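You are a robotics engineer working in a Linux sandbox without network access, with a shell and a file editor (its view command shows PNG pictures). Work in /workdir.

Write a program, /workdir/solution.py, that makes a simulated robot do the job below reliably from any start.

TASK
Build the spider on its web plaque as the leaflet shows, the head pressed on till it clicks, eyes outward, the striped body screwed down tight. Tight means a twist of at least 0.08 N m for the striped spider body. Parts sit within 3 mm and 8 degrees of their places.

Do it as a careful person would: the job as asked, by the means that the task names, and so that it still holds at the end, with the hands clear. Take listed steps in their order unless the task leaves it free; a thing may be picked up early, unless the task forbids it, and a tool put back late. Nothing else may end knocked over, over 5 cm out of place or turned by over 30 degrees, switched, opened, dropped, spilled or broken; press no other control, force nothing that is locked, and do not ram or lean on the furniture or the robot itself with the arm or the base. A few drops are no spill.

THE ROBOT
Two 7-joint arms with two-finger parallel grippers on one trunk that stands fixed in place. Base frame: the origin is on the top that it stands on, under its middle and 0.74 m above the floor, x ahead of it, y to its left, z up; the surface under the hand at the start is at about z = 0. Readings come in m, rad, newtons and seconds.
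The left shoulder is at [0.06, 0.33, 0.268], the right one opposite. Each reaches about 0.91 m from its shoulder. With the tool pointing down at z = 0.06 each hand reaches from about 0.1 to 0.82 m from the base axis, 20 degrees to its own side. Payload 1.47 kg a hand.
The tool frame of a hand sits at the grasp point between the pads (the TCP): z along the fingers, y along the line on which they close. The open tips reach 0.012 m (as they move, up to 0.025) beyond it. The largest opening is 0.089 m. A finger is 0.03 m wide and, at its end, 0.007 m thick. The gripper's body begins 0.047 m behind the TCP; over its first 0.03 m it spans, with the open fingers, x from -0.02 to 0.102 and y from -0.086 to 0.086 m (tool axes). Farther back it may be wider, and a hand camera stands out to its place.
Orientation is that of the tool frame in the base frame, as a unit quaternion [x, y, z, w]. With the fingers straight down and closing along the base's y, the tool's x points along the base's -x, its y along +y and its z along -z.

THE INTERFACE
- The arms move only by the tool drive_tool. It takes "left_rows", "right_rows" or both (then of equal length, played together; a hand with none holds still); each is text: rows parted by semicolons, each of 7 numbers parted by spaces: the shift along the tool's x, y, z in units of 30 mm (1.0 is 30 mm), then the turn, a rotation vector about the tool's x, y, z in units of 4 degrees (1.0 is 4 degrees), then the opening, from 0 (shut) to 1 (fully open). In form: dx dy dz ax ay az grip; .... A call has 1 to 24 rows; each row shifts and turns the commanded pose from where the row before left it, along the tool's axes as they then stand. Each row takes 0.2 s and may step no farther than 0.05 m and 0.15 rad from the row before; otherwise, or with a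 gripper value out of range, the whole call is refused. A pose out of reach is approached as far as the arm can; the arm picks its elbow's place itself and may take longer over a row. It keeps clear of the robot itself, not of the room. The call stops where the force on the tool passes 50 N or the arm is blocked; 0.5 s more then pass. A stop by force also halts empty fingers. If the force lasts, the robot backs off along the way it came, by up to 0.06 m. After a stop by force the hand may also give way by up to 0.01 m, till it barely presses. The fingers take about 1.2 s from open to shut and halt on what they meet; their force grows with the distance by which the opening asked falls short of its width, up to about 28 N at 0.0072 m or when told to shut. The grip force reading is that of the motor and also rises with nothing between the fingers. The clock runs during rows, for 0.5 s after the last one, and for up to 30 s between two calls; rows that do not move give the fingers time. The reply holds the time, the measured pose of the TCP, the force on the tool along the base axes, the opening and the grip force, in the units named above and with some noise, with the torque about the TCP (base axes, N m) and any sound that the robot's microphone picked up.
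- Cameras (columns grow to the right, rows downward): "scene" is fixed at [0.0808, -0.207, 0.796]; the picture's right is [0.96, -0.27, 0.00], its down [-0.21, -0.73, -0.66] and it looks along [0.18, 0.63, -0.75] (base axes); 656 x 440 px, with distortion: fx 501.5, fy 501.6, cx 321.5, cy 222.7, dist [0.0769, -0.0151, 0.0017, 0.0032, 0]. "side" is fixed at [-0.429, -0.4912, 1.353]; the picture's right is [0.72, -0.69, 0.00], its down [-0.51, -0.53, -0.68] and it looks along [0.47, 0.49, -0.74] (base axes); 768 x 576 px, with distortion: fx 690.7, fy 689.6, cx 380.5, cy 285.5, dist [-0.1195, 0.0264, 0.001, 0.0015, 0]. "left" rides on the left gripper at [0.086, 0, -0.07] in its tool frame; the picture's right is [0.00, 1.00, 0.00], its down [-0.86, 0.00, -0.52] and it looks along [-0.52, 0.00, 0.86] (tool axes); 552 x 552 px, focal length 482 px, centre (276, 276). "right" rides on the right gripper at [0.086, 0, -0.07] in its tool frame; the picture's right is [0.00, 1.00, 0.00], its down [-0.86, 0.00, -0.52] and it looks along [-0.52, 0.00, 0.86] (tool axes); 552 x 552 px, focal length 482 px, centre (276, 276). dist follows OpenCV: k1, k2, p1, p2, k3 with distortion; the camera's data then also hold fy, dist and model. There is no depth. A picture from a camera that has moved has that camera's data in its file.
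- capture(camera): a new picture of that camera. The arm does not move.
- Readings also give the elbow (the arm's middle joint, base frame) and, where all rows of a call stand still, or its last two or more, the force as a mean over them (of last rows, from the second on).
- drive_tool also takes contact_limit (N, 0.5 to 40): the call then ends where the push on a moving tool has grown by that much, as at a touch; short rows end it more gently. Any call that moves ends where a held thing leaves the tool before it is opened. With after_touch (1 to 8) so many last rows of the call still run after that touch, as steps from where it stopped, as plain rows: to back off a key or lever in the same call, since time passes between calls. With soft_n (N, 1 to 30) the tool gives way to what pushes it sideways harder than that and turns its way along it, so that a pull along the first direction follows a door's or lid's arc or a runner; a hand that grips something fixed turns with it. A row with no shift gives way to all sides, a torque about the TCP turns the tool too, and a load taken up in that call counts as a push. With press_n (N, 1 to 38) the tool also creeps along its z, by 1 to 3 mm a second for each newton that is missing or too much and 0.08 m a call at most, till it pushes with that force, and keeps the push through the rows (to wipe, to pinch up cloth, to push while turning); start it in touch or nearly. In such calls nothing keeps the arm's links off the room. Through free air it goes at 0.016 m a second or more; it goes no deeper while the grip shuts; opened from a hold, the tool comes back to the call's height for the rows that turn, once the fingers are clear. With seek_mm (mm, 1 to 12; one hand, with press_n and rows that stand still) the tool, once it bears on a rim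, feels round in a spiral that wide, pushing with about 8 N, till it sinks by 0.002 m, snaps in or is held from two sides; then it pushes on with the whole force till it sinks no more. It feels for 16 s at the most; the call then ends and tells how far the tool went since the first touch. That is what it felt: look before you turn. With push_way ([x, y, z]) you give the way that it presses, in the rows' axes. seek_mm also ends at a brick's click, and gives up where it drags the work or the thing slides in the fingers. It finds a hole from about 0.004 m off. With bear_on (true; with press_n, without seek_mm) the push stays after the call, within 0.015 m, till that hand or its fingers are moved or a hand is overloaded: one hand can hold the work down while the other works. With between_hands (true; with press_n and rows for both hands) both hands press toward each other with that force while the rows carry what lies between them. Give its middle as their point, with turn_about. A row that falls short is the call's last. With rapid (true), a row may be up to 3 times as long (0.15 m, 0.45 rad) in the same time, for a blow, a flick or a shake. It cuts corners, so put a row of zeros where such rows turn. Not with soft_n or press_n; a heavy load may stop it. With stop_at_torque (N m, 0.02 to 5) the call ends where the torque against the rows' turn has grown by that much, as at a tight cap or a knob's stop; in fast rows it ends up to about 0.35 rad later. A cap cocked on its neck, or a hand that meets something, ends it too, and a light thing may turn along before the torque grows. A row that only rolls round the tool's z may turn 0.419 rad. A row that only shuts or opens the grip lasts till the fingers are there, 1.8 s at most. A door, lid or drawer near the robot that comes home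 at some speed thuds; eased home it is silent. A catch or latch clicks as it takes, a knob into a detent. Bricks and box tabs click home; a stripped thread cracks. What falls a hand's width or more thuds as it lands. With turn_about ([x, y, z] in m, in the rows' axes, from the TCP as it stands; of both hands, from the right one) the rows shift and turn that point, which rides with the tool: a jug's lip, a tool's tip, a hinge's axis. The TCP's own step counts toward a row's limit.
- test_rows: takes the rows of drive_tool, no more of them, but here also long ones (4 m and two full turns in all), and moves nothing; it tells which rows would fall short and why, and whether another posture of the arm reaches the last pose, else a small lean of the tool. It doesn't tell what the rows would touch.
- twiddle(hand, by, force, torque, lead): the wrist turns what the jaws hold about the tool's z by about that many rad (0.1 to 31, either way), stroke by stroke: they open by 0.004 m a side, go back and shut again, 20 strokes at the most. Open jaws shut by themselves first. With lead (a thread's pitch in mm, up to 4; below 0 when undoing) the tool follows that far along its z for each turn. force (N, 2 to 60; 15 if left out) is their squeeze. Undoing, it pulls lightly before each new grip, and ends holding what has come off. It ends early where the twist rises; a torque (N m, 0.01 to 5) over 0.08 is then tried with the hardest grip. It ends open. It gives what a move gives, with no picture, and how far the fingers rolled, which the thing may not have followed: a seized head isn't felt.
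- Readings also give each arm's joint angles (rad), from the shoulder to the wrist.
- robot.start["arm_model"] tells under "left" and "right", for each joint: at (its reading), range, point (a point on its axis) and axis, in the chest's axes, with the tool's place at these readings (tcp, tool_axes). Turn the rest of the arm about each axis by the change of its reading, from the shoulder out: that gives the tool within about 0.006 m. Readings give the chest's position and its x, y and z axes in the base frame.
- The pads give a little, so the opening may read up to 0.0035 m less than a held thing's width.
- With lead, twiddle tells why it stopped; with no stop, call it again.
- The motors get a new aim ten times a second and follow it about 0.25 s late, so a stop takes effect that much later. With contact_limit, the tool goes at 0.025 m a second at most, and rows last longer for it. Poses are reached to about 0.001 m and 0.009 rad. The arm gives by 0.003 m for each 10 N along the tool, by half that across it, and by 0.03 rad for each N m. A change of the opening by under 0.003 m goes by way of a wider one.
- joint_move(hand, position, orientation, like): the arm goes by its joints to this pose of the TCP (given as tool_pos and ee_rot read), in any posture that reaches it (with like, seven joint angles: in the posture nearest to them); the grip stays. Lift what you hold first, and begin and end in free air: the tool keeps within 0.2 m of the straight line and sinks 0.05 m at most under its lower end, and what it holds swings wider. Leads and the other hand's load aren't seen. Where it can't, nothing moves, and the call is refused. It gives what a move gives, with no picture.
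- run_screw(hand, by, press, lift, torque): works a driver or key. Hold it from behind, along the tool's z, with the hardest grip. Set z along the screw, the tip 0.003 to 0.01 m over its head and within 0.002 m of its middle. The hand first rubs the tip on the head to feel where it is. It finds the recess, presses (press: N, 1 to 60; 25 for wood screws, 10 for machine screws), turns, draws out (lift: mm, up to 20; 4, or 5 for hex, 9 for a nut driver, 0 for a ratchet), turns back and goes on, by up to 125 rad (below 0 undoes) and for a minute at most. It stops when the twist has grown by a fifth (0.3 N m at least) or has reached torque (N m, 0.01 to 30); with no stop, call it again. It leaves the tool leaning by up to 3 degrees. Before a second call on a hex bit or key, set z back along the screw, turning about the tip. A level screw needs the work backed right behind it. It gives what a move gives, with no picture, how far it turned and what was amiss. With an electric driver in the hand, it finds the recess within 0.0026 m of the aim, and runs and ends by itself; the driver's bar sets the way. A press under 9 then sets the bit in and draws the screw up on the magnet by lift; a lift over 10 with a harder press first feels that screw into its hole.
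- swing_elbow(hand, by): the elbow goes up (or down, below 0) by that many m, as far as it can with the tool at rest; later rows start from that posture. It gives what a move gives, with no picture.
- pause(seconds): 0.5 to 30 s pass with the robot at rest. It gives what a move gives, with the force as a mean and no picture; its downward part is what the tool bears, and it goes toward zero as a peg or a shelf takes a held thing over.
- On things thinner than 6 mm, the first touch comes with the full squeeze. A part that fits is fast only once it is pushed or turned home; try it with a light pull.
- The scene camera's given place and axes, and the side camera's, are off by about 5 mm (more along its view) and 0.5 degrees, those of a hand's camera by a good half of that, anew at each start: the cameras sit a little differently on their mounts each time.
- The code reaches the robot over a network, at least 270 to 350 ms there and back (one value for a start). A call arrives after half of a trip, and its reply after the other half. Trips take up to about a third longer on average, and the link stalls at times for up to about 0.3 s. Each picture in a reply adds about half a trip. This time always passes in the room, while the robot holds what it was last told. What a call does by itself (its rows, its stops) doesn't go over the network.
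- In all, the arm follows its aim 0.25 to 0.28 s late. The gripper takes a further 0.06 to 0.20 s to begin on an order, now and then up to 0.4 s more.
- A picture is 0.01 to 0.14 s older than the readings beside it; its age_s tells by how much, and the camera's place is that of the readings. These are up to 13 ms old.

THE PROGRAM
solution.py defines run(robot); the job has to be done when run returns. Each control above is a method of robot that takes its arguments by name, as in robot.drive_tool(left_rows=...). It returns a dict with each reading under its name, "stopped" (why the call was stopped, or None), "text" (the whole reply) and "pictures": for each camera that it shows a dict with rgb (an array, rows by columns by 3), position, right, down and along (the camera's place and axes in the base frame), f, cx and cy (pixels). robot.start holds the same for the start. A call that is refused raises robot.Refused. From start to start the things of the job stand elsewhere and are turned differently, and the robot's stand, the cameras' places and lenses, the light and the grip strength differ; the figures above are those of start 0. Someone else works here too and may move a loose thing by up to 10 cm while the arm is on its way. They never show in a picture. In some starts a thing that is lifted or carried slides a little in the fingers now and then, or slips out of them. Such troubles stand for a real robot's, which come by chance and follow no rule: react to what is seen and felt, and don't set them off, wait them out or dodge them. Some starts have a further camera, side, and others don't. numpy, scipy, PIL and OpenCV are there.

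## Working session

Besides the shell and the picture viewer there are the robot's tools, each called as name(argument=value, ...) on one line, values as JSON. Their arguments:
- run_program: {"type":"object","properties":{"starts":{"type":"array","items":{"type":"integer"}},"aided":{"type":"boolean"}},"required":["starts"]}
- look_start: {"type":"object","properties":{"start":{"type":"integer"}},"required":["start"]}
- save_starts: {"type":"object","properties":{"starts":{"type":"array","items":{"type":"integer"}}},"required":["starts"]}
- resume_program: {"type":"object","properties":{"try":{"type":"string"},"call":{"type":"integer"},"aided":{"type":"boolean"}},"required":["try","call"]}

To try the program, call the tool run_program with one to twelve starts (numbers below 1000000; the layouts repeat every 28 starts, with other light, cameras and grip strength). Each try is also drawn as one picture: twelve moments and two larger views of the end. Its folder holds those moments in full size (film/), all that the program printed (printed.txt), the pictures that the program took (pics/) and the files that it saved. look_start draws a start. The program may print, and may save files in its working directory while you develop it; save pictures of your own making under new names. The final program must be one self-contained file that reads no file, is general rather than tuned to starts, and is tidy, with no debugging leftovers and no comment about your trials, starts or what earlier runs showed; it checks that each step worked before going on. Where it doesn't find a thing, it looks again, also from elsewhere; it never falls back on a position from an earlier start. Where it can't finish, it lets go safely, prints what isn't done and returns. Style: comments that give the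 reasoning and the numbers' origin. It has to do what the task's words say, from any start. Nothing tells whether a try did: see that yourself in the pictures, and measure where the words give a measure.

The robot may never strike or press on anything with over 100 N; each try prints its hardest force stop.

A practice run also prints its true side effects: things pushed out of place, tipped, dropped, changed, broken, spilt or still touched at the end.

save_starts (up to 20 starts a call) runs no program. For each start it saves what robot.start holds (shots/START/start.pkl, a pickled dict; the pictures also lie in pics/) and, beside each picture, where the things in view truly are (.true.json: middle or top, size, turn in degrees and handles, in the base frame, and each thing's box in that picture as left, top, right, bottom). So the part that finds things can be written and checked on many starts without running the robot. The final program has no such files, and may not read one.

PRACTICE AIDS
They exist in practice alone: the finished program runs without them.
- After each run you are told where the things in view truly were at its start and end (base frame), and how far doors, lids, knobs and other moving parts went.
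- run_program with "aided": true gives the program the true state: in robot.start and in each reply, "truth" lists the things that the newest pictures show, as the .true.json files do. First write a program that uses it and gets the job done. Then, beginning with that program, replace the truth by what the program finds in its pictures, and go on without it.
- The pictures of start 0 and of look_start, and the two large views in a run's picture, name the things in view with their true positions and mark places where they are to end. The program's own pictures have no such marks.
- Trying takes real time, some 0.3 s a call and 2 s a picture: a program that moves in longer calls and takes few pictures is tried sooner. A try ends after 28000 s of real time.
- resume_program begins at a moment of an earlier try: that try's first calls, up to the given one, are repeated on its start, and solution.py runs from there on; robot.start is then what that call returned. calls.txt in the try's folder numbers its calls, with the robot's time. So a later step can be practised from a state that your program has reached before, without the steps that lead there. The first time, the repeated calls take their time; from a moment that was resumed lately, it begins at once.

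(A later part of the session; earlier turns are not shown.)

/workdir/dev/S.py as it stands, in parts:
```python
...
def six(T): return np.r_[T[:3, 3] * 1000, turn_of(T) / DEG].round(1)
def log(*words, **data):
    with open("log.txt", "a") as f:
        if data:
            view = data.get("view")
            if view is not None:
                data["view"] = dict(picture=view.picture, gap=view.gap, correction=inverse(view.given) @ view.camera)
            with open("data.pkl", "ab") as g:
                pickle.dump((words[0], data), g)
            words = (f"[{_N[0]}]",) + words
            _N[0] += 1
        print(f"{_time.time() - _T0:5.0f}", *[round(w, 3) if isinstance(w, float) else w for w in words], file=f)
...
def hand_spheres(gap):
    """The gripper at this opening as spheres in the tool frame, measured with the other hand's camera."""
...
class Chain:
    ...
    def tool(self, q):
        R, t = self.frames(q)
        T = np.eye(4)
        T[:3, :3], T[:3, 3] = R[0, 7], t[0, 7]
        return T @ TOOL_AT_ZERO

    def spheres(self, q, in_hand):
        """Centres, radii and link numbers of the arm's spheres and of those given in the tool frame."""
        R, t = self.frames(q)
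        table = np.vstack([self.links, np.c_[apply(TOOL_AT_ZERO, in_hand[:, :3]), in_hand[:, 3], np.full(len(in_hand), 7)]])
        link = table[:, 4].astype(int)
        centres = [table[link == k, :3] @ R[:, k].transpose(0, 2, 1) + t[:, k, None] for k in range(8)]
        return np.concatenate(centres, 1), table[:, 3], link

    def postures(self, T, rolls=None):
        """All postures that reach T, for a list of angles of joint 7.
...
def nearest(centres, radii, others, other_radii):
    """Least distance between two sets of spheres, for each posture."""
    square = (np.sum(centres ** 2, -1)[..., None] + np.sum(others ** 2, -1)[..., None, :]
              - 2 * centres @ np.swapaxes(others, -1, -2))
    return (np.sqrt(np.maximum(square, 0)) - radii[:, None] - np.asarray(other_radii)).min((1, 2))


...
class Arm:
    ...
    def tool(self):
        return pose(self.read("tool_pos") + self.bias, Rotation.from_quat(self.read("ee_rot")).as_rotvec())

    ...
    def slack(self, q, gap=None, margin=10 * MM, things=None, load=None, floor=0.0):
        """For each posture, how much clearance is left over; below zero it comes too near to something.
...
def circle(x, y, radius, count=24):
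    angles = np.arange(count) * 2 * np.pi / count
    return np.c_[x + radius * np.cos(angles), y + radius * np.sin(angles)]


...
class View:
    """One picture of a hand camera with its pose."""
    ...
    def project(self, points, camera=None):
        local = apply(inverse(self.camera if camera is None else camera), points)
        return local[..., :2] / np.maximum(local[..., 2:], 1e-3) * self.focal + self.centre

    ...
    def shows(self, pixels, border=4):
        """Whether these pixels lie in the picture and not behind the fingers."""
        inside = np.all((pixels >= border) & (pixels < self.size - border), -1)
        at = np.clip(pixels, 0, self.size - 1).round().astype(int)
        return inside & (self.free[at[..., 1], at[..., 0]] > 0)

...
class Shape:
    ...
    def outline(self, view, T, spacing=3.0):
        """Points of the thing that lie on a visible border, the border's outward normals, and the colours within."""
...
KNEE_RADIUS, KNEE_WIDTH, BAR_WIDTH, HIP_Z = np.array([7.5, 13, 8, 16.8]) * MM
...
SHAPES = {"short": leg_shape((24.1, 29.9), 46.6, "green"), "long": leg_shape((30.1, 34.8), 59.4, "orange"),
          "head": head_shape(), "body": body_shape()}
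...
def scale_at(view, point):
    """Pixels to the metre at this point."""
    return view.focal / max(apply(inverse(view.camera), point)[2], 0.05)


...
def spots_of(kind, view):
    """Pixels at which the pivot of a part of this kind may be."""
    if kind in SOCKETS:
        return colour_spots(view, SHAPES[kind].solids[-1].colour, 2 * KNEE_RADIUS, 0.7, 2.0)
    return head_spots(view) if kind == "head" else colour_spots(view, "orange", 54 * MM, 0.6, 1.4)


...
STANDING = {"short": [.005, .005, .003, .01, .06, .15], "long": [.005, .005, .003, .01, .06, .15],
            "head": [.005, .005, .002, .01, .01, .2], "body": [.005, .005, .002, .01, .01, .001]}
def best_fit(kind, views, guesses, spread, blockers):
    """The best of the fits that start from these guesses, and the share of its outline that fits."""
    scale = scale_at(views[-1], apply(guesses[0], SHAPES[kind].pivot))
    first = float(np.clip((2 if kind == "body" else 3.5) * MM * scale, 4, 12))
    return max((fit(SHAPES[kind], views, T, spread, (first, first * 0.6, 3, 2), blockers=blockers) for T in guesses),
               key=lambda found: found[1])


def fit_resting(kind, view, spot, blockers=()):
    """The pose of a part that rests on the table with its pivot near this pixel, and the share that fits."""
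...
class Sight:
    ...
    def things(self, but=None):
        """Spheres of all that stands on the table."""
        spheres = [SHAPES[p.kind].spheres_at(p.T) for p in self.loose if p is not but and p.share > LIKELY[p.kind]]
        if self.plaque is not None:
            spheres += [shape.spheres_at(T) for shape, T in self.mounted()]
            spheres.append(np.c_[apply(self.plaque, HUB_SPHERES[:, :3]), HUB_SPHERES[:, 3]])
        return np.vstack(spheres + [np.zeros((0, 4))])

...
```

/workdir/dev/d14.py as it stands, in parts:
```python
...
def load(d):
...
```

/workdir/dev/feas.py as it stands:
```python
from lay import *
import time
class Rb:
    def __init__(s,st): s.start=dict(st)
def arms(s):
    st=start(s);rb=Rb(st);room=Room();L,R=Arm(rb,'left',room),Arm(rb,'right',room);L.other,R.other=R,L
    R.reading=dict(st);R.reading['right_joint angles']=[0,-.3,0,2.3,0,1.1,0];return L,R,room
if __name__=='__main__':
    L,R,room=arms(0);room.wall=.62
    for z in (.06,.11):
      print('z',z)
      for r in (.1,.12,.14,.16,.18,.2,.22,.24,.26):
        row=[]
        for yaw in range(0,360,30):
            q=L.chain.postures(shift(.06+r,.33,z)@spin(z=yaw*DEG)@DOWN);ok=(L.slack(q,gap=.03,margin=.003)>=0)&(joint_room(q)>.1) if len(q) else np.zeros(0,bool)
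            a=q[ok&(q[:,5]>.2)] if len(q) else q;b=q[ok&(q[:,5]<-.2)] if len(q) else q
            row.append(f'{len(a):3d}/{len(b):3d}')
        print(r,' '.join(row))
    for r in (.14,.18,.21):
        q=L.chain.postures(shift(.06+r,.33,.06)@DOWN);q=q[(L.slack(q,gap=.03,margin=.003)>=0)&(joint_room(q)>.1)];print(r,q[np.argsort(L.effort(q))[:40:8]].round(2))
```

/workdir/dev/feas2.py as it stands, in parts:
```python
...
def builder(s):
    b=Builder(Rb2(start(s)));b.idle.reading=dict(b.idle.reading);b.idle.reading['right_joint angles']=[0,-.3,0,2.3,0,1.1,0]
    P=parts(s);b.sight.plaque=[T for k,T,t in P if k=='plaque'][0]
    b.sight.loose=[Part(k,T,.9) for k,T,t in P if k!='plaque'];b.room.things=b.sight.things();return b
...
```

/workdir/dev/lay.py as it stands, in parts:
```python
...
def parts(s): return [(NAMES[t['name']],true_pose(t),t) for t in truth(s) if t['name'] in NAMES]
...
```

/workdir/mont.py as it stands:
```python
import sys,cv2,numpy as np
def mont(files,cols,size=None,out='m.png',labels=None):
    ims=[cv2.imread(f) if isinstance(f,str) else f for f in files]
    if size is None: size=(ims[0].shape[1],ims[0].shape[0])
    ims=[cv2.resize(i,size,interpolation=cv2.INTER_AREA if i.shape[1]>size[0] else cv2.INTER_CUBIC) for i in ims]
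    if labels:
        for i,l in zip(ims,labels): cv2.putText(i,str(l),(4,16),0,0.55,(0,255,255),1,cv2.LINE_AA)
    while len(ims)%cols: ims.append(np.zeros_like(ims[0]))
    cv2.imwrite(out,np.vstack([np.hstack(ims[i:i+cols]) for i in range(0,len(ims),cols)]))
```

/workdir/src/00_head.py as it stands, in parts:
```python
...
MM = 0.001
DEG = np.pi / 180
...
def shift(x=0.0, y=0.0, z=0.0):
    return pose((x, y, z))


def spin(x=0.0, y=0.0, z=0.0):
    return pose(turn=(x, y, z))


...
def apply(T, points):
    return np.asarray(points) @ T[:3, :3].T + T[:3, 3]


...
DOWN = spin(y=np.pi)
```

```bash
cd /workdir && cat > dev/ev.sh <<'E'
#!/bin/bash
# events only
grep -E "SETBACK|SLIPPED|refused|no route|other posture|set down| short |fetch|anyhow|reply|stroke|calibrated|room" $1/log.txt | sed 's/  */ /g' | cut -c1-${2:-200}
E
chmod +x dev/ev.sh; for s in 5 12; do echo == $s; grep -n "" runs/023_start$s/log.txt | grep -A400 "fetch body" | grep -v " notice \| track " | sed 's/  */ /g' | cut -c1-250 | head -24; done
```

```text
== 5
160: 559 [82] fetch body [408.7 -1.5 0.3 -0.1 0.1 -0. ] cost [7.014 7.014] slant 0.202 grasp [ 0. 0. 36.5 127.3 127.3 -0. ] q [ 0.784 0.241 -0.024 2.18 0.014 0.721 2.32 ] change [ 0. 0. 0.2 -0.5 0.1 0. ] 0.819
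161: 564 shut 0.053 [-0.6 -0.4 -1.1 0.1 -0.1 0.2] [-0.6 -0.8 0.5]
162: 567 SETBACK it cannot be brought to its place when held so
163: 571 [83] hold body [ 0.291 0.582 -1.297 0.577 -0.159 -0.203] 0.865 0.053
164: 576 reply 564.1 stopped in row 7 (left hand): the force on the tool changed by as much as was asked; the commanded pose now lies on the row's line, as far along as the tool got stopped in row 7 (left hand): the force on the tool changed by as mu
165: 576 set down body [350. 260. 0. 0. 0. 29.7] [ 0.2 -0.4 -1.1 -0.3 0.1 0.2] [-0.7 0.6 0.4]
167: 586 [85] fetch body [349.8 259.7 0.1 -0.1 0.2 -0. ] cost [7.019 3.609] slant 0.267 grasp [ 0. 0. 36.5 127.3 127.3 -0. ] q [ 0.237 -0.325 -0.005 2.826 0.005 0.646 1.799] change [ 0.1 0.2 0. -0.1 0. 0. ] 0.916
168: 590 shut 0.053 [-0.2 -0.5 -0.7 0. -0. 0. ] [-0.1 -0.6 0. ]
169: 593 SETBACK it cannot be brought to its place when held so
170: 599 [86] hold body [ 0.68 -0.205 -0.811 0.184 -0.211 -0.345] 0.895 0.053
171: 603 reply 589.8 stopped in row 8 (left hand): the force on the tool changed by as much as was asked; the commanded pose now lies on the row's line, as far along as the tool got stopped in row 8 (left hand): the force on the tool changed by as mu
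172: 603 set down body [365. 155. 0. 0. 0. -90.1] [-0.8 -0.1 -0.5 -0.1 0.2 -0.1] [0. 0.7 0.4]
174: 612 [88] fetch body [363.9 154.9 -0. 0.1 0.1 -0. ] cost [7.009 3.599] slant 0.126 grasp [ 0. 0. 36.5 -173.9 46.6 0. ] q [ 0.576 -0.138 -0.052 2.649 -0.019 0.634 0.017] change [-0.2 -0.2 0.4 0. -0. -0. ] 0.915
175: 616 shut 0.054 [-0.4 0.4 0.2 0.1 -0. -0.1] [0.2 0.1 0.5]
176: 619 SETBACK it cannot be brought to its place when held so
177: 623 [89] hold body [ 0.348 -0.559 0.266 0.065 -0.149 -0.065] 0.881 0.054
178: 627 reply 613.2 stopped in row 8 (left hand): the force on the tool changed by as much as was asked; the commanded pose now lies on the row's line, as far along as the tool got stopped in row 8 (left hand): the force on the tool changed by as mu
179: 627 set down body [350. 260. 0. 0. 0. 30.1] [ 0.5 0.1 -0.4 0.1 -0. -0. ] [-0.2 0.2 1.2]
181: 636 [91] fetch body [350. 260.4 0.1 0.1 0.1 0. ] cost [7.012 3.56 ] slant 0.175 grasp [ 0. 0. 36.5 -180. 0. 0. ] q [ 0.239 -0.321 -0.003 2.824 -0.003 0.649 0.239] change [ 0.1 -0. 0.2 0.1 0.1 -0. ] 0.89
182: 639 shut 0.054 [ 0.7 0.2 -0.2 0. -0.1 -0.1] [-0.2 0.2 0.5]
183: 642 SETBACK it cannot be brought to its place when held so
184: 646 [92] hold body [-0.087 -0.306 -0.041 -0.277 -0.405 -0.25 ] 0.864 0.054
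185: 651 reply 637.4 stopped in row 8 (left hand): the force on the tool changed by as much as was asked; the commanded pose now lies on the row's line, as far along as the tool got stopped in row 8 (left hand): the force on the tool changed by as mu
186: 651 set down body [365. 170. 0. -0. 0. -0.1] [-0. 0.1 -0.4 -0.2 0.3 -0.1] [0.7 0.5 1.3]
== 12
158: 559 [75] fetch body [ 84.9 226.6 0.4 0.3 0.3 -0. ] cost [9.123 9.123] slant 30.403 grasp [ 4.1 -7.1 34.3 -139.3 80.4 37.3] q [ 1.171 -0.407 -0.01 2.911 0.065 1.169 0.073] change [ 0. -0.4 0.1 0.1 0.2 -0. ] 0.885
159: 563 shut 0.053 [-0.9 -0.4 -0.7 -0.1 0.1 -0.1] [-0.8 0.7 0.4]
160: 571 refused [ 1.051 -0.278 -1.239 2.299 0.042 1.213 -0.946] [ 0.92 0.43 -1.53 2.35 -0.02 1.38 -0.66] [0.026] rows: [ 0.844 0.193 -1.426 2.346 -0.199 1.405 -0.474]
161: 575 other posture [ 0.852 0.185 -1.431 2.349 -0.208 1.407 -0.469] [ 0.92 0.43 -1.53 2.35 -0.02 1.38 -0.66]
162: 578 [76] hold body [ 0.096 -0.042 -0.829 0.367 -0.009 -0.07 ] 0.874 0.053
163: 584 reply 547.4 stopped in row 8 (left hand): the force on the tool changed by as much as was asked; the commanded pose now lies on the row's line, as far along as the tool got stopped in row 8 (left hand): the force on the tool changed by as mu
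164: 584 set down body [380. 500. 0. -0. 0. 0.1] [-0.7 -0. -0.5 0. -0.3 -0.2] [-0.7 0.4 0.7]
166: 594 [78] fetch body [379.9 500.5 0.5 0.1 0.3 -0. ] cost [7.024 7.024] slant 0.337 grasp [ 0. 0. 36.5 -180. 0. 0. ] q [ 1.431 0.283 -1.887 2.587 0.419 0.693 -0.801] change [ 0. 0.1 -0. 0.1 -0. 0. ] 0.773
167: 598 shut 0.054 [-0.3 -0.3 -0.4 0.1 -0.1 0.1] [-0.4 0.9 0.7]
168: 601 SETBACK it cannot be brought to its place when held so
169: 607 [79] hold body [ 0.591 0.1 -0.537 -0.376 -0.389 -0.036] 0.868 0.054
170: 612 reply 572.8 stopped in row 8 (left hand): the force on the tool changed by as much as was asked; the commanded pose now lies on the row's line, as far along as the tool got stopped in row 8 (left hand): the force on the tool changed by as mu
171: 612 set down body [365. 125. 0. -0. 0. -60.] [-0.1 -0.1 -0.9 0.1 -0.2 0. ] [-0.4 -0.1 -0.4]
173: 621 [81] fetch body [364.6 125.1 0.6 0.2 0.3 -0. ] cost [7.027 7.027] slant 0.392 grasp [ 0. 0. 36.5 -155.9 90. 0. ] q [ 2.456 0.281 -1.836 2.569 0.428 0.702 -0.777] change [-0. 0.1 0.1 0.3 -0. -0. ] 0.826
174: 625 shut 0.054 [ 0.2 0.1 -0.1 -0.1 0.2 0.1] [ 0.5 -0.7 1.5]
175: 628 SETBACK it cannot be brought to its place when held so
176: 631 [82] hold body [ 0.156 0.142 0.001 -0.195 -0.232 -0.021] 0.901 0.054
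177: 636 reply 596.7 stopped in row 8 (left hand): the force on the tool changed by as much as was asked; the commanded pose now lies on the row's line, as far along as the tool got stopped in row 8 (left hand): the force on the tool changed by as mu
178: 636 set down body [365. 230. 0. -0. -0. 29.7] [ 0.8 1. 0.1 -0.1 -0.1 -0. ] [ 0.1 -0.8 0.2]
180: 646 [84] fetch body [364.6 230. 0.4 0.2 0.3 -0. ] cost [7.025 7.025] slant 0.353 grasp [ 0. 0. 36.5 -173.9 46.6 0. ] q [ 2.377 0.51 -1.993 2.709 0.679 0.789 -0.714] change [ 0.1 -0.1 0.2 0. 0.1 -0. ] 0.833
181: 650 shut 0.054 [ 0.1 0.1 0.1 -0. 0.1 0.3] [-0.2 0. 0. ]
182: 652 SETBACK it cannot be brought to its place when held so
183: 661 [85] hold body [-0.089 0.201 -0.452 -0.016 -0.246 -0.036] 0.935 0.054
184: 666 reply 624.7 stopped in row 8 (left hand): the force on the tool changed by as much as was asked; the commanded pose now lies on the row's line, as far along as the tool got stopped in row 8 (left hand): the force on the tool changed by as mu
```

```bash
cd /workdir && dev/ev.sh runs/023_start3 170 | grep -v "reply.*force on the tool changed" | head -70; echo; dev/ev.sh runs/023_start15 170 | tail -n +25 | head -30
```

```text
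 2 room 0.64 [array([516., 320., 0., 0., 0., 3.])]
 19 [0] calibrated [ 2.3 2.2 -4.4 -0.3 -0.2 -0.3] [368.3 305.1 0. 0. 0. 29.4] 0.207
 43 room 0.644 [array([520., 320., 0., 0., 0., 2.]), array([ 512., -308., 0., 0., 0., 0.])]
 101 [14] fetch head [454.4 562.7 -1.6 -0.1 0. -92.7] cost [0.07 3.636] slant 0.124 grasp [ 2. 0. 30. -180. 0. 0.] q [-0.421 0.194 -0.108 2.272 0.031 0.682 -2.166] change
 143 reply 129.6 stopped in row 3 (left hand): it sank and bears again, or is held from two sides; the commanded pose is now the measured one the left tool went since the
 165 [20] fetch short [441.7 106.4 -0.1 0.4 0.6 -29.2] cost [1.786 5.157] slant 0.72 grasp [ 31.1 0. 48.4 -180. 0. 0. ] q [ 0.496 0.213 0.038 2.178 -0.019 0.766 0.035] ch
 174 [21] hold short [ 0.146 -0.131 0.331 -0.264 -0.194 0.279] 0.932 0.013
 179 lined up short [ 0.4 0.2 -14.2 0.2 0.4 0.2]
 202 [26] fetch short [213.7 371.7 -0.4 -0.6 0.3 169.2] cost [4.475 7.37 ] slant 20.172 grasp [ 26.1 0. 49.6 0. 165. 0. ] q [-0.41 -0.63 -0.04 2.969 0.019 1.157 -0.677] c
 212 [27] hold short [-1.031 -0.038 1.115 -0.317 1.197 1.323] 0.737 0.013
 218 lined up short [ -4.1 0.7 -13.6 0.1 0. 0. ]
 242 anyhow [168.3 271. -0.1 -1. 0.5 131.1] 0.765 0.765
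 249 [33] fetch short [168.3 271. -0.1 -1. 0.5 131.1] cost [5.719 9.338] slant 29.133 grasp [ 8.8 0. 42.4 0. 150. 0. ] q [ 0.656 -0.483 0.021 2.93 -0.086 1.197 -0.129] ch
 258 [34] hold short [-1.063 0.464 0.528 -0.643 1.796 0.923] 0.665 0.014
 263 lined up short [ -8.3 -0.2 -12.8 0. -0.3 -0.1]
 285 anyhow [ 75.3 216.6 -1.2 -0.3 0.7 53.8] 0.846 0.846
 294 [40] fetch short [ 75.3 216.6 -1.2 -0.3 0.7 53.8] cost [5.801 9.408] slant 29.234 grasp [ 8.8 0. 42.4 0. 150. 0. ] q [ 2.443 -0.721 -0.705 2.976 -0.552 1.361 0.073] 
 305 [41] hold short [-1.794 0.157 -2.455 -0.026 -2.549 0.714] 0.908 0.013
 310 lined up short [ -7. -0.4 -13. 0.1 0. 0. ]
 319 reply 314.1 stopped in row 3 (left hand): it sank and bears again, or is held from two sides; the commanded pose is now the measured one the left tool went since the
 339 [46] fetch long [252.7 276. 0.3 0.1 0.2 103. ] cost [2.286 5.695] slant 14.192 grasp [ 37.1 0. 53.3 0. 180. 0. ] q [ 0.63 -0.689 -0.681 2.894 -0.367 1.098 -1.005] ch
 385 [52] fetch long [403.9 455.2 0.6 -0.5 0.1 70.1] cost [0.053 3.613] slant 0.477 grasp [ 37.1 0. 53.3 0. 180. 0. ] q [-0.215 -0.056 -0.208 2.499 -0.012 0.702 -2.335] c
 427 [58] fetch long [387.4 562.9 0.8 -0.4 -0.2 175. ] cost [0.318 3.706] slant 0.324 grasp [ 37.1 0. 53.3 0. 180. 0. ] q [-0.101 -0.134 -0.585 2.562 -0.119 0.691 -0.675]
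 459 reply 446.4 stopped in row 3 (left hand): it sank and bears again, or is held from two sides; the commanded pose is now the measured one the left tool went since the
 482 [64] fetch long [113.8 503.4 0.5 0. 0.5 -51.1] cost [2.432 5.873] slant 14.196 grasp [ 37.1 0. 53.3 0. 180. 0. ] q [-0.45 -0.777 -0.562 2.96 -0.461 1.183 1.67 ] chan
 532 [73] fetch body [414.9 164.8 0.6 0.3 -0.5 -0. ] cost [0.049 3.711] slant 0.567 grasp [ 0. 0. 36.5 -46.6 173.9 0. ] q [ 0.216 -0.017 0.227 2.517 -0.014 0.635 -2.162] 
 540 reply 518.9 stopped (left hand): the held thing left the tool; the commanded pose is now the measured one stopped (left hand): the held thing left the tool; the comm
 540 SLIPPED body [0.415 0.167 0.099]
 611 refused [ 1.215 0.56 2.028 2.737 -0.278 1.396 -2.642] [ 0.3 0.63 2.25 2.87 -0.21 1.39 -2.6 ] [0.013] rows: [ 0.494 0.83 2.02 2.861 -0.381 1.459 -2.404]
 615 reply 589.1 None left hand out of reach, approached as far as the arm can: row 1 (row 1: the arm would meet the robot's body; short by 0.006 m and 0.07 rad) [-0.064 
 622 no route [ 0.881 0.592 2.115 2.796 -0.278 1.408 -2.644] [ 0.69 -0.24 0.43 2.57 0.02 0.85 -1. ]
 922 anyhow [226.2 38.3 -18.9 -10.1 -19.6 -80.2] 0.156 0.079
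 937 anyhow [215.3 51.4 -25.7 11.3 8.5 159.5] 0.129 0.073
 982 no route [ 0.955 0.51 2.815 3. 0.873 0.731 -2.129] [-0.04 -0.3 0.05 2.57 0.13 1.04 -2.68]
 988 no route [ 0.955 0.51 2.815 3. 0.873 0.731 -2.129] [-0.02 -0.37 -0.01 2.64 0.19 0.98 -2.24]
 993 no route [ 0.955 0.51 2.815 3. 0.873 0.731 -2.129] [-0.01 -0.47 -0.03 2.74 0.23 0.89 -1.76]
 1000 no route [ 0.955 0.51 2.815 3. 0.873 0.731 -2.129] [-0.06 -0.56 0.31 2.81 -0.03 0.81 1.28]
 1108 other posture [ 0.963 -0.066 -0.62 2.11 -0.234 0.773 -1.494] [ 1.17 -0.08 -0.82 2.11 -0.26 0.78 -1.47]

 355 [43] fetch long [332.2 463.3 0.7 3. -2.3 97.3] cost [3.513 6.86 ] slant 18.372 grasp [ 32.1 0. 54.5 0. 165. 0. ] q [-0.241 -0.372 -0.103 2.826 -0.567 0.702 -1.346] c
 384 reply 376.9 stopped in row 3 (left hand): it sank and bears again, or is held from two sides; the commanded pose is now the measured one the left tool went since the
 404 [49] fetch long [ 105.8 167.9 0.1 0.4 0.4 -159.4] cost [2.649 5.871] slant 14.219 grasp [ 37.1 0. 53.3 0. 180. 0. ] q [ 1.065 -0.648 0.401 2.927 0.309 1.096 1.543] c
 451 [55] fetch long [420.2 463.1 0.1 -0.2 -0. 88. ] cost [3.151 6.2 ] slant 14.905 grasp [ 32.1 0. 54.5 0. 165. 0. ] q [-0.281 -0.091 -0.033 2.574 -0.44 0.607 -1.56 ] ch
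 484 reply 466.1 stopped in row 3 (left hand): it sank and bears again, or is held from two sides; the commanded pose is now the measured one the left tool went since the
 504 anyhow [ 43. 425.4 5.3 -4.6 -1.1 -19.4] 0.496 0.492
 526 anyhow [ 40.3 425.8 0. -4.3 0.9 -20.4] 0.5 0.498
 532 SETBACK there is no way to it
 554 anyhow [ 40.5 426.8 0.3 -3.3 1. -20.9] 0.551 0.549
 559 no route [-1.351 -0.492 0.696 2.791 0.037 1.405 2.697] [-1.89 -0.5 -0.53 2.84 0.03 1.39 -2.72]
 580 anyhow [ 40.4 426.6 0.2 -3.6 1. -20.7] 0.552 0.515
 587 SETBACK there is no way to it
 614 anyhow [ 40.6 427. 0.3 -3.2 1. -20.9] 0.561 0.534
 630 anyhow [ 40.5 426.8 0.3 -3.4 1. -20.8] 0.541 0.529
 635 SETBACK there is no way to it
 646 refused [-1.869 -0.548 -0.607 2.857 -0.002 1.391 -2.669] [-2.27 -0.49 -0.52 2.42 -0. 2.17 -0.55] [0.007] rows: [-2.485 -0.445 -0.331 2.417 0.006 2.17 -0.653]
 654 other posture [-2.663 -0.422 -0.173 2.416 0.012 2.171 -0.728] [-2.27 -0.49 -0.52 2.42 -0. 2.17 -0.55]
 668 anyhow [ 40.4 426.7 0.5 -3.3 1.2 -21. ] 0.566 0.566
 688 anyhow [ 41.3 427.5 -0. 1.4 -0.9 -16.3] 0.531 0.531
 693 SETBACK there is no way to it
 703 no route [-1.925 -0.586 -0.627 2.878 -0.012 1.396 -2.635] [-1.47 -0.5 0.76 2.78 0.07 1.41 2.68]
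 729 anyhow [ 41.1 427.6 0.6 0.2 -0.6 -17.4] 0.488 0.488
 735 no route [-0.99 -0.382 0.262 2.777 -0.103 1.41 2.887] [-1.92 -0.54 -0.57 2.86 0.01 1.4 -2.68]
 767 anyhow [ 40.5 427.4 0.6 -2.9 0.8 -21. ] 0.537 0.503
 774 SETBACK there is no way to it
 799 anyhow [ 40.3 426.6 0.9 -3.6 1.2 -20.9] 0.487 0.416
 805 no route [-1.34 -0.499 0.693 2.793 0.038 1.407 2.697] [-1.89 -0.5 -0.53 2.84 0.03 1.39 -2.72]
 810 no route [-1.34 -0.499 0.693 2.793 0.038 1.407 2.697] [-1.52 -0.69 -0.94 2.84 -0.18 1.41 -2.48]
 838 anyhow [ 41.3 427.4 0.7 1.2 -0.8 -16.4] 0.512 0.512
 854 [78] fetch long [ 41.3 427.4 0.7 1.2 -0.8 -16.4] cost [10.092 10.092] slant 15.646 grasp [ -9.6 0. 33.4 0. 165. 0. ] q [-0.553 0.529 -2.066 2.901 -2.487 -0.93 2.74 ]
```

```bash
cd /workdir && tail -n 32 runs/023_start15/log.txt | sed 's/  */ /g' | cut -c1-260; grep -A14 "SLIPPED" runs/023_start3/log.txt | sed 's/  */ /g' | cut -c1-240; cat dev/show.py | head -40
```

```text
 1066 reply 1027.9 None left hand out of reach, approached as far as the arm can: row 3 (row 3: the arm would meet the robot's body; short by 0.005 m and 0.0 rad) [0.026 0.434 0.061] [ 0.5 0.3 -0.3] 0.03 [-0.58 0.57 -1.95 2.94 -2.38 -0.88 2.68]
 1066 short [ 2.4 0.2 -30.6 -0.5 -0.7 -0.7]
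 1067 SETBACK the fingers do not get to it
 1072 no route [-0.482 0.707 -2.142 2.866 -2.491 -1.101 2.719] [ 0.89 -0.75 0.02 2.91 0.29 1.15 0.88]
 1077 no route [-0.482 0.707 -2.142 2.866 -2.491 -1.101 2.719] [ 0.49 -0.81 0.42 2.89 0.55 1.27 0.64]
 1082 no route [-0.482 0.707 -2.142 2.866 -2.491 -1.101 2.719] [ 1.32 -0.59 -0.28 2.8 0.03 1.14 0.68]
 1086 no route [-0.482 0.707 -2.142 2.866 -2.491 -1.101 2.719] [ 0.92 -0.57 0.12 2.79 0.25 1.18 0.48]
 1091 no route [-0.482 0.707 -2.142 2.866 -2.491 -1.101 2.719] [ 0.84 -0.71 -0.07 2.76 0.19 1.28 0.84]
 1095 no route [-0.482 0.707 -2.142 2.866 -2.491 -1.101 2.719] [ 0.4 -0.74 0.32 2.74 0.42 1.37 0.6 ]
 1099 no route [-0.482 0.707 -2.142 2.866 -2.491 -1.101 2.719] [ 1.99 -0.86 -0.04 2.84 -0.29 1.32 -0.96]
 1103 no route [-0.482 0.707 -2.142 2.866 -2.491 -1.101 2.719] [ 1.32 -0.53 -0.33 2.61 0.01 1.27 0.64]
 1107 no route [-0.482 0.707 -2.142 2.866 -2.491 -1.101 2.719] [ 0.72 -0.85 0.1 2.6 0.16 1.45 0.88]
 1110 no route [-0.482 0.707 -2.142 2.866 -2.491 -1.101 2.719] [ 1.02 -0.64 -0.33 2.52 0.04 1.43 0.88]
 1113 no route [-0.482 0.707 -2.142 2.866 -2.491 -1.101 2.719] [ 0.24 -0.63 0.31 2.5 0.34 1.51 0.52]
 1118 no route [-0.482 0.707 -2.142 2.866 -2.491 -1.101 2.719] [ 0.79 -0.69 0.17 2.51 0.16 1.41 0.48]
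 1122 no route [-0.482 0.707 -2.142 2.866 -2.491 -1.101 2.719] [ 0.6 -0.12 0.11 2.43 -0.12 0.8 -1.8 ]
 1126 no route [-0.482 0.707 -2.142 2.866 -2.491 -1.101 2.719] [ 0.22 -0.05 0.36 2.33 0.14 0.9 1.04]
 1131 no route [-0.482 0.707 -2.142 2.866 -2.491 -1.101 2.719] [ 1.12 -0.05 -0.53 2.33 0.09 0.9 1.08]
 1135 no route [-0.482 0.707 -2.142 2.866 -2.491 -1.101 2.719] [ 1.23 -0.13 -0.51 2.43 -0.22 0.81 -1.72]
 1140 no route [-0.482 0.707 -2.142 2.866 -2.491 -1.101 2.719] [ 0.33 -0.07 0.18 2.2 0.12 1.06 1. ]
 1143 no route [-0.482 0.707 -2.142 2.866 -2.491 -1.101 2.719] [ 0.95 -0.08 -0.43 2.2 0.07 1.06 1.04]
 1148 no route [-0.482 0.707 -2.142 2.866 -2.491 -1.101 2.719] [ 0.85 -0.22 -0.06 2.37 -0.14 0.97 -1.72]
 1152 no route [-0.482 0.707 -2.142 2.866 -2.491 -1.101 2.719] [ 0.31 -0.25 0.46 2.38 0.01 0.97 -1.84]
 1189 [95] notice [('body', 0.84, 400, 112, 20)]
 1197 [96] notice []
 1208 [97] notice [('long', 0.64, -373, -774, 7), ('long', 0.61, -445, -771, 7), ('long', 0.53, -350, -795, 5), ('long', 0.41, -116, -721, 35)]
 1216 [98] notice [('long', 0.43, -519, -766, 7), ('long', 0.42, -274, -319, 37)]
 1228 [99] notice [('body', 0.84, 400, 112, 20)]
 1246 [100] notice [('long', 0.55, -481, -873, 5), ('long', 0.36, -435, -802, 35)]
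 1261 other posture [-0.384 0.86 -2.95 1.093 -0.559 2.077 -2.581] [ 2.51 -0.89 0.07 1.11 -0.33 2. -2.73]
 1272 [101] notice [('body', 0.84, 400, 112, 20)]
 1278 [102] notice [('body', 0.84, 400, 112, 20)]
 540 SLIPPED body [0.415 0.167 0.099]
 544 [74] notice []
 547 [75] notice []
 551 [76] notice []
 557 [77] notice []
 562 [78] notice []
 565 [79] notice []
 570 [80] notice []
 573 [81] notice []
 578 [82] notice []
 582 [83] notice []
 585 [84] notice []
 589 [85] notice []
 610 [86] notice []
 611 refused [ 1.215 0.56 2.028 2.737 -0.278 1.396 -2.642] [ 0.3 0.63 2.25 2.87 -0.21 1.39 -2.6 ] [0.013] rows: [ 0.494 0.83 2.02 2.861 -0.381 1.459 -2.404]
from geo import *
import sys,glob
def load(n): return pickle.load(open(glob.glob(f'runs/{int(n):03d}_*/data.pkl')[0],'rb'))
def vw(d): return View(d[2],d[1]['left_finger_gap'],d[3])
def im(d,g=.6): return (255*(d[2]['rgb'][::-1,::-1,::-1]/255.)**g).astype(np.uint8)
if __name__=='__main__':
    E=load(sys.argv[1]);ids=[int(a) for a in sys.argv[2:]] or range(len(E));n=len(ids);c=min(n,6 if n>12 else 4 if n>6 else 3);s=min(1600//c,552)
    mont([im(E[i]) for i in ids],c,(s,s),'pics/v1.png',labels=[f'{i} {E[i][0]}' for i in ids])
```

View /workdir/runs/023_start3/film.png

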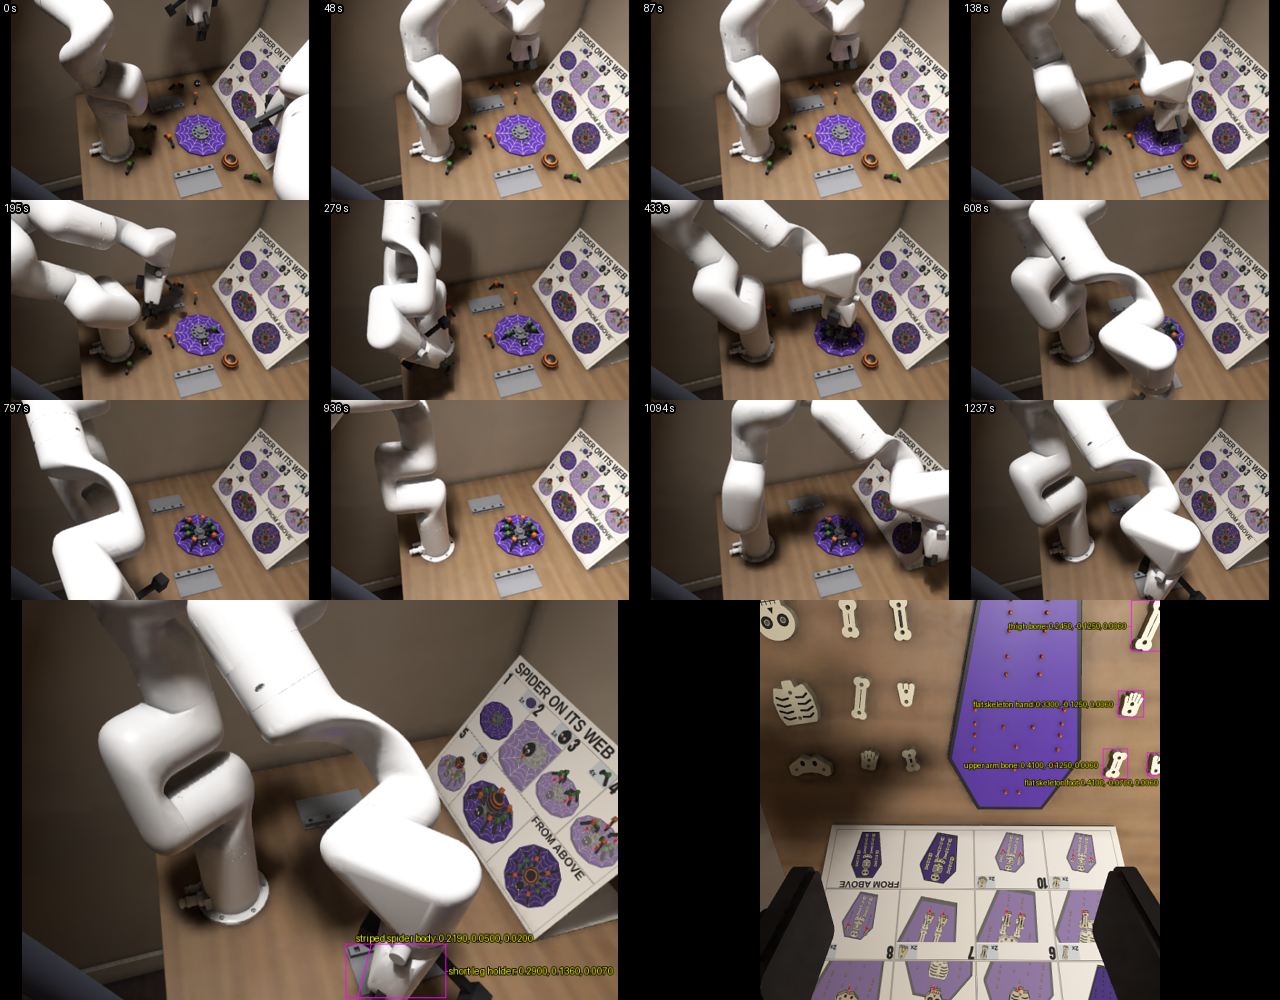

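```bash
cd /workdir && cat > dev/rd.py <<'E'
from lay import *
import glob
from mont import mont
def items(run):
    out=[];f=open(f'runs/{run}/data.pkl','rb')
    while True:
        try: out.append(pickle.load(f))
        except EOFError: return out
def V(item):
    v=item[1]['view'];return View(v['picture'],v['gap'],v['correction'])
def crop(view,p,half=.06,size=260,overlay=None):
    c=view.project(np.asarray(p,float));h=half*scale_at(view,p);k=size/(2*h)
    M=np.array([[k,0,size/2-k*c[0]],[0,k,size/2-k*c[1]]])
    im=cv2.warpAffine(view.picture['rgb'],M,(size,size),flags=cv2.INTER_CUBIC);im=np.ascontiguousarray((255*(im[...,::-1]/255.)**.65).astype(np.uint8))
    for kind,T,col in overlay or ():
        for x in view.project(apply(T,SHAPES[kind].outline(view,T,1.5)[0])): cv2.circle(im,tuple((x*k+M[:,2]).round().astype(int)),0,col,-1)
    return im
def grid(ims,labels,path='pics/v1.png',cols=5):
    ims=[im.copy() for im in ims]
    for im,l in zip(ims,labels): cv2.putText(im,str(l),(3,14),0,.45,(0,255,255),1)
    while len(ims)%cols: ims.append(ims[0]*0)
    cv2.imwrite(path,np.vstack([np.hstack(ims[i:i+cols]) for i in range(0,len(ims),cols)]))
E
cat > dev/t6.py <<'E'
from rd import *
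E=items('023_start3');p=np.array([.219,.05,.02]);ims=[];lab=[]
for i,it in enumerate(E):
    if i>73 and it[1].get('view'):
        v=V(it)
        if v.shows(v.project(p)):
            sp=[s for s in spots_of('body',v) if np.linalg.norm(s-v.project(p))<40]
            ims.append(crop(v,p));lab.append(f'{i} d{np.linalg.norm(v.eye-p):.2f} {[round(fit_resting("body",v,s)[1],2) for s in sp]}')
print(len(ims));grid(ims[:15],lab[:15])
E
python3 dev/t6.py; sed -n '/^ *622/,$p' runs/023_start3/log.txt | grep -n "body\|anyhow" | sed 's/  */ /g'| cut -c1-200 | head
```

```text
30
51: 922 anyhow [226.2 38.3 -18.9 -10.1 -19.6 -80.2] 0.156 0.079
53: 937 anyhow [215.3 51.4 -25.7 11.3 8.5 159.5] 0.129 0.073
```

View /workdir/pics/v1.png

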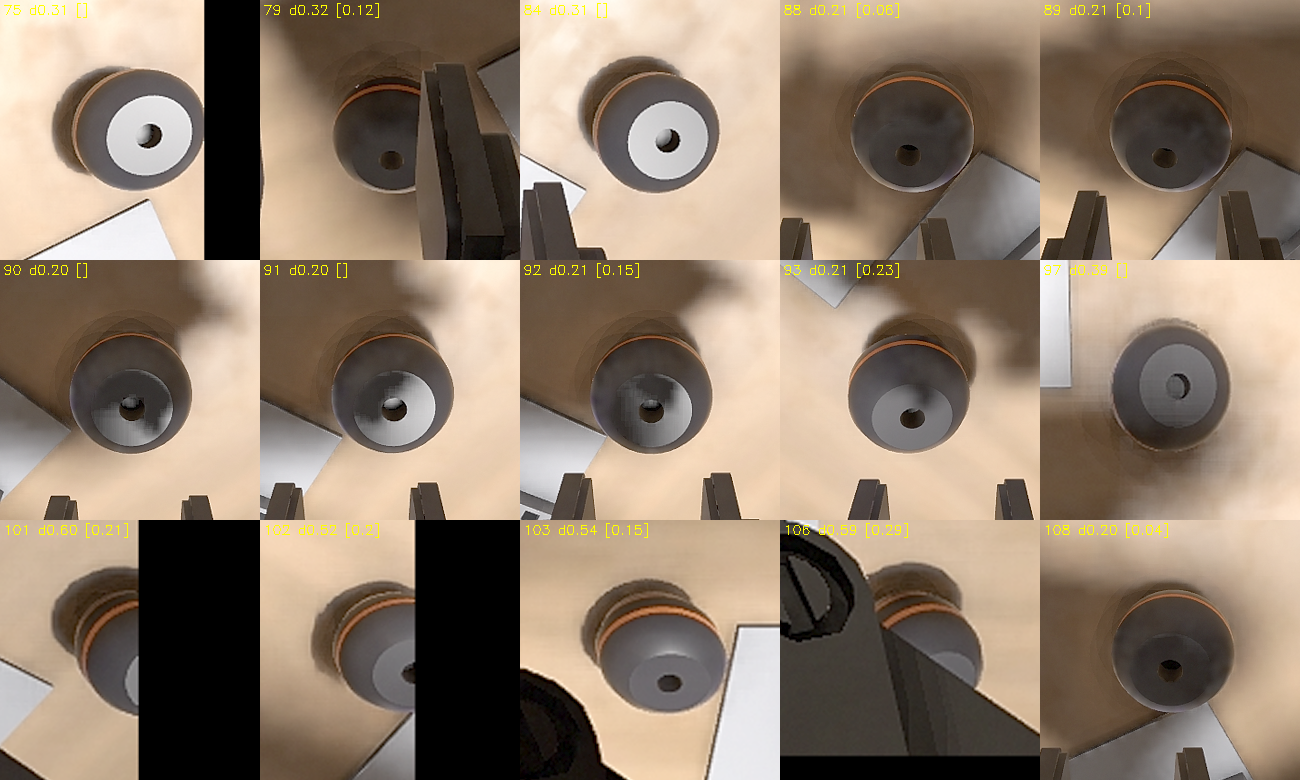

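```bash
cd /workdir
cat > dev/t7.py <<'E'
from rd import *
from feas import arms
E=items('023_start15');p=np.array([.07,.418,.03]);ims=[];lab=[]
for i in (97,98,100): v=V(E[i]);print(i,v.eye,v.camera[:3,2])
T=[T for k,T,t in parts(15) if k=='long' and abs(t['centre'][0]-.07)<.01][0];print(six(T))
for i,it in enumerate(E):
    if 56<i<80 and it[1].get('view'):
        v=V(it)
        if v.shows(v.project(p)):
            Tf,sh=best_fit('long',[v],[T],STANDING['long'],())
            ims.append(crop(v,p,overlay=[('long',Tf,(0,255,0))]));lab.append(f'{i} d{np.linalg.norm(v.eye-p):.2f} {sh:.2f}')
grid(ims[:10],lab[:10])
L,R,room=arms(15)
pairs=[(7,5),(7,4),(7,3),(7,2),(7,1),(7,0),(6,2),(6,1),(6,0),(5,2),(5,1),(5,0),(4,1),(4,0)];print(pairs)
for q in ([-0.58,0.57,-1.95,2.94,-2.38,-0.88,2.68],[-0.482,0.707,-2.142,2.866,-2.491,-1.101,2.719],[0.881,0.592,2.115,2.796,-0.278,1.408,-2.644],[0.955,0.51,2.815,3.,0.873,0.731,-2.129]):
    c,r,l=L.chain.spheres(q,hand_spheres(.03));print(np.round([nearest(c[:,l==i],r[l==i],c[:,l==j],r[l==j])[0]*1000 for i,j in pairs]),L.chain.tool(q)[:3,3])
E
python3 dev/t7.py; grep room runs/023_start15/log.txt
```

```text
97 [-0.194 -0.171  0.158] [-0.206 -0.708 -0.675]
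98 [-0.225 -0.168  0.157] [-0.034 -0.738 -0.674]
100 [-0.3   -0.186  0.187] [ 0.137 -0.725 -0.675]
[ 107.1  167.4    0.    -0.    -0.  -159. ]
[(7, 5), (7, 4), (7, 3), (7, 2), (7, 1), (7, 0), (6, 2), (6, 1), (6, 0), (5, 2), (5, 1), (5, 0), (4, 1), (4, 0)]
[ 52. 103. 194. 128.  30.  22.  99.  49.  65.  85. 113. 193. 124. 209.] [0.026 0.434 0.062]
[ 49.  82. 173. 113.  35.  32. 108.  59. 100.  98. 130. 216. 139. 229.] [0.016 0.436 0.111]
[ 52. 174. 243.  27.  34.  33.  91. 119. 164.  49. 114. 231. 124. 246.] [-0.069  0.339  0.103]
[ 52. 187. 315. 146. 146. 148.  55.  56. 128.  25.  31. 115. 102. 217.] [-0.072  0.574  0.105]
    4 room 0.592 [array([472., 328.,   0.,   0.,   0.,  -2.])]
   73 room 0.592 [array([468., 328.,   0.,   0.,   0.,  -2.])]
```

View /workdir/pics/v1.png

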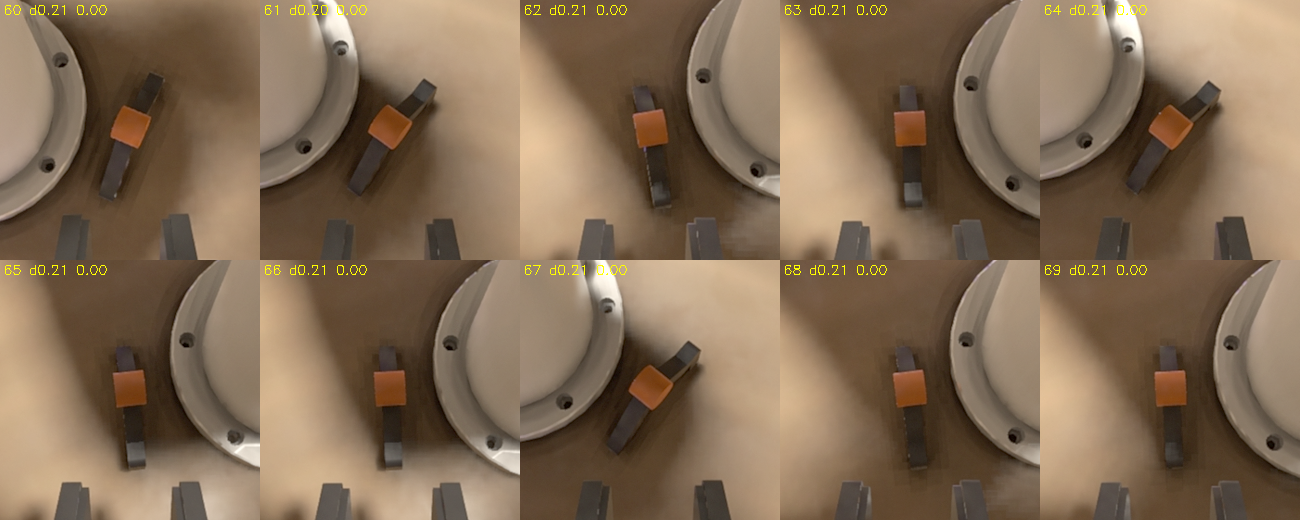

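```bash
cd /workdir && cat > dev/t8.py <<'E'
from feas2 import *
b=builder(15);arm=b.arm;part=[p for p in b.sight.loose if abs(p.centre[0]-.07)<.01 and p.kind=='long'][0]
print(six(part.T),part.centre)
res=[]
knee,hip=shift(*SHAPES['long'].pivot),shift(z=HIP_Z);shin=shift(.048,0,.0135)
for nm,centre,offs,gap in (('knee',knee,(7,-7),.021),('hip',hip,(-5,),.018)):
  for pitch,off,flip,roll,yaw in product(range(-45,46,15),offs,(0,1),(0,-14,-27,-38),(0,)):
    T=part.T@centre@spin(z=yaw*DEG)@spin(x=roll*DEG)@spin(y=pitch*DEG)@shift(off*MM,0,.0185)@spin(z=flip*np.pi)@DOWN
    q=arm.chain.postures(T);q=q[(np.abs(q[:,2])<1.3)&(q[:,1]>-.9)]
    if not len(q): continue
    s=arm.slack(q,gap=gap,margin=0,things=b.sight.things(but=part));i=s.argmax()
    res.append((s[i]*1000,nm,pitch,off,flip,roll,q[i].round(2),arm.chain.spheres(q[i],hand_spheres(gap))))
for r in sorted(res,key=lambda r:-r[0])[:14]:
    c,ra,l=r[-1];print(round(r[0],1),*r[1:-1],'hand-col',round(nearest(c[:,l==7],ra[l==7],c[:,l<2],ra[l<2])[0]*1000),'wall',[round((b.room.wall-(c[0,l==k,1]+ra[l==k]).max())*1000) for k in (4,5,6,7)])
E
python3 dev/t8.py
```

```text
[ 107.1  167.4    0.    -0.    -0.  -159. ] [0.079 0.157 0.035]
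28.0 knee 0 -7 0 0 [ 2.32 -0.18 -0.78  2.78  2.88 -0.51 -1.  ] hand-col 56 wall [230, 404, 393, 372]
28.0 knee 0 -7 1 0 [ 2.78 -0.39 -1.09  2.83  2.5  -0.6   2.64] hand-col 56 wall [242, 394, 393, 372]
28.0 knee 0 7 0 0 [ 2.65 -0.23 -0.98  2.78  2.76 -0.53 -0.76] hand-col 62 wall [247, 406, 398, 377]
28.0 knee 0 7 1 0 [ 2.66 -0.24 -0.99  2.78  2.74 -0.53  2.4 ] hand-col 62 wall [247, 406, 398, 377]
27.2 knee -15 7 0 0 [ 1.81 -0.11 -0.83  2.8  -2.78 -0.51 -2.12] hand-col 55 wall [184, 369, 372, 371]
27.2 knee -15 7 1 0 [ 1.94 -0.13 -0.95  2.79 -2.83 -0.5   1.08] hand-col 55 wall [182, 370, 372, 371]
26.5 knee -30 7 1 0 [ 1.67  0.29 -1.16  2.85 -2.2  -0.84 -0.04] hand-col 48 wall [259, 341, 324, 360]
26.5 knee -30 7 0 0 [ 0.21  0.15  0.36  2.79 -2.51 -0.64 -2.8 ] hand-col 48 wall [187, 330, 348, 360]
26.1 knee -45 7 1 0 [ 0.78  0.45 -0.43  2.72 -2.28 -0.92 -0.16] hand-col 43 wall [250, 320, 300, 349]
25.8 knee 30 -7 0 0 [ 2.55 -0.49 -0.71  2.98 -0.78  1.12  2.88] hand-col 72 wall [213, 345, 400, 384]
25.8 knee 30 -7 1 0 [ 1.94 -0.4  -0.04  3.01 -0.5   0.95 -0.48] hand-col 72 wall [185, 325, 387, 384]
24.8 knee 0 7 0 -14 [ 2.38  0.28 -1.1   2.57 -2.74 -0.73 -1.84] hand-col 79 wall [302, 470, 440, 393]
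24.8 knee 0 7 1 -14 [ 2.25  0.23 -0.94  2.56 -2.82 -0.71  1.4 ] hand-col 79 wall [301, 471, 440, 393]
24.8 knee 0 -7 1 -14 [ 2.07  0.19 -0.79  2.57 -2.9  -0.7   1.44] hand-col 73 wall [295, 468, 435, 388]
```

```bash
cd /workdir && sed -i "s/abs(p.centre\[0\]-.07)<.01 and p.kind=='long'/abs(p.centre[1]-.418)<.01 and p.kind=='long'/" dev/t8.py && python3 dev/t8.py
```

```text
[ 42.4 427.    0.    0.    0.  -18. ] [0.071 0.418 0.035]
2.5 hip -30 -5 0 0 [-1.57  0.48 -1.    2.75 -2.44 -0.83  2.68] hand-col 24 wall [36, 31, 63, 90]
1.1 hip 30 -5 0 -38 [ 1.06  1.71 -1.29  2.85  1.07  1.81  0.72] hand-col 15 wall [252, 117, 25, 56]
1.1 hip 30 -5 1 -38 [ 1.1   1.85 -1.27  2.84  1.11  1.93 -2.48] hand-col 15 wall [251, 120, 25, 56]
-0.1 hip -30 -5 1 -14 [-2.32 -0.3   0.22  3.04  0.27  0.98 -2.6 ] hand-col 25 wall [123, 115, 27, 58]
-0.1 hip -30 -5 0 -14 [-2.62 -0.34  0.57  3.03  0.41  1.01  0.44] hand-col 25 wall [111, 104, 27, 58]
-0.4 hip -45 -5 0 0 [-1.86 -0.08 -0.59  2.94  0.28  1.03  0.16] hand-col 24 wall [124, 119, 64, 80]
-0.4 hip -45 -5 1 0 [-1.66 -0.09 -0.8   2.94  0.25  1.02 -2.96] hand-col 24 wall [128, 122, 64, 80]
-0.6 hip -30 -5 1 0 [-1.69  0.41 -0.86  2.73 -2.52 -0.78 -0.36] hand-col 13 wall [45, 27, 55, 90]
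-1.3 knee -45 -7 0 -14 [-2.92 -0.19  0.74  2.94  0.41  1.17  0.36] hand-col 12 wall [91, 86, 29, 62]
-1.3 knee -45 -7 1 -14 [-2.81 -0.17  0.62  2.95  0.38  1.16 -2.76] hand-col 12 wall [95, 89, 29, 62]
-2.1 hip 15 -5 0 -27 [-0.54 -0.63 -0.9   3.09 -0.79  1.19  2.12] hand-col 11 wall [126, 29, 30, 59]
-2.1 hip 15 -5 1 -27 [-0.64 -0.58 -0.77  3.1  -0.71  1.14 -1.08] hand-col 11 wall [132, 35, 30, 59]
-2.7 knee 30 -7 0 -38 [-1.41 -0.18  0.6   2.93 -0.17  1.15  1.92] hand-col 11 wall [103, 33, 33, 64]
-2.7 knee 30 -7 1 -38 [-1.3  -0.17  0.48  2.93 -0.19  1.15 -1.2 ] hand-col 11 wall [99, 31, 33, 64]
```

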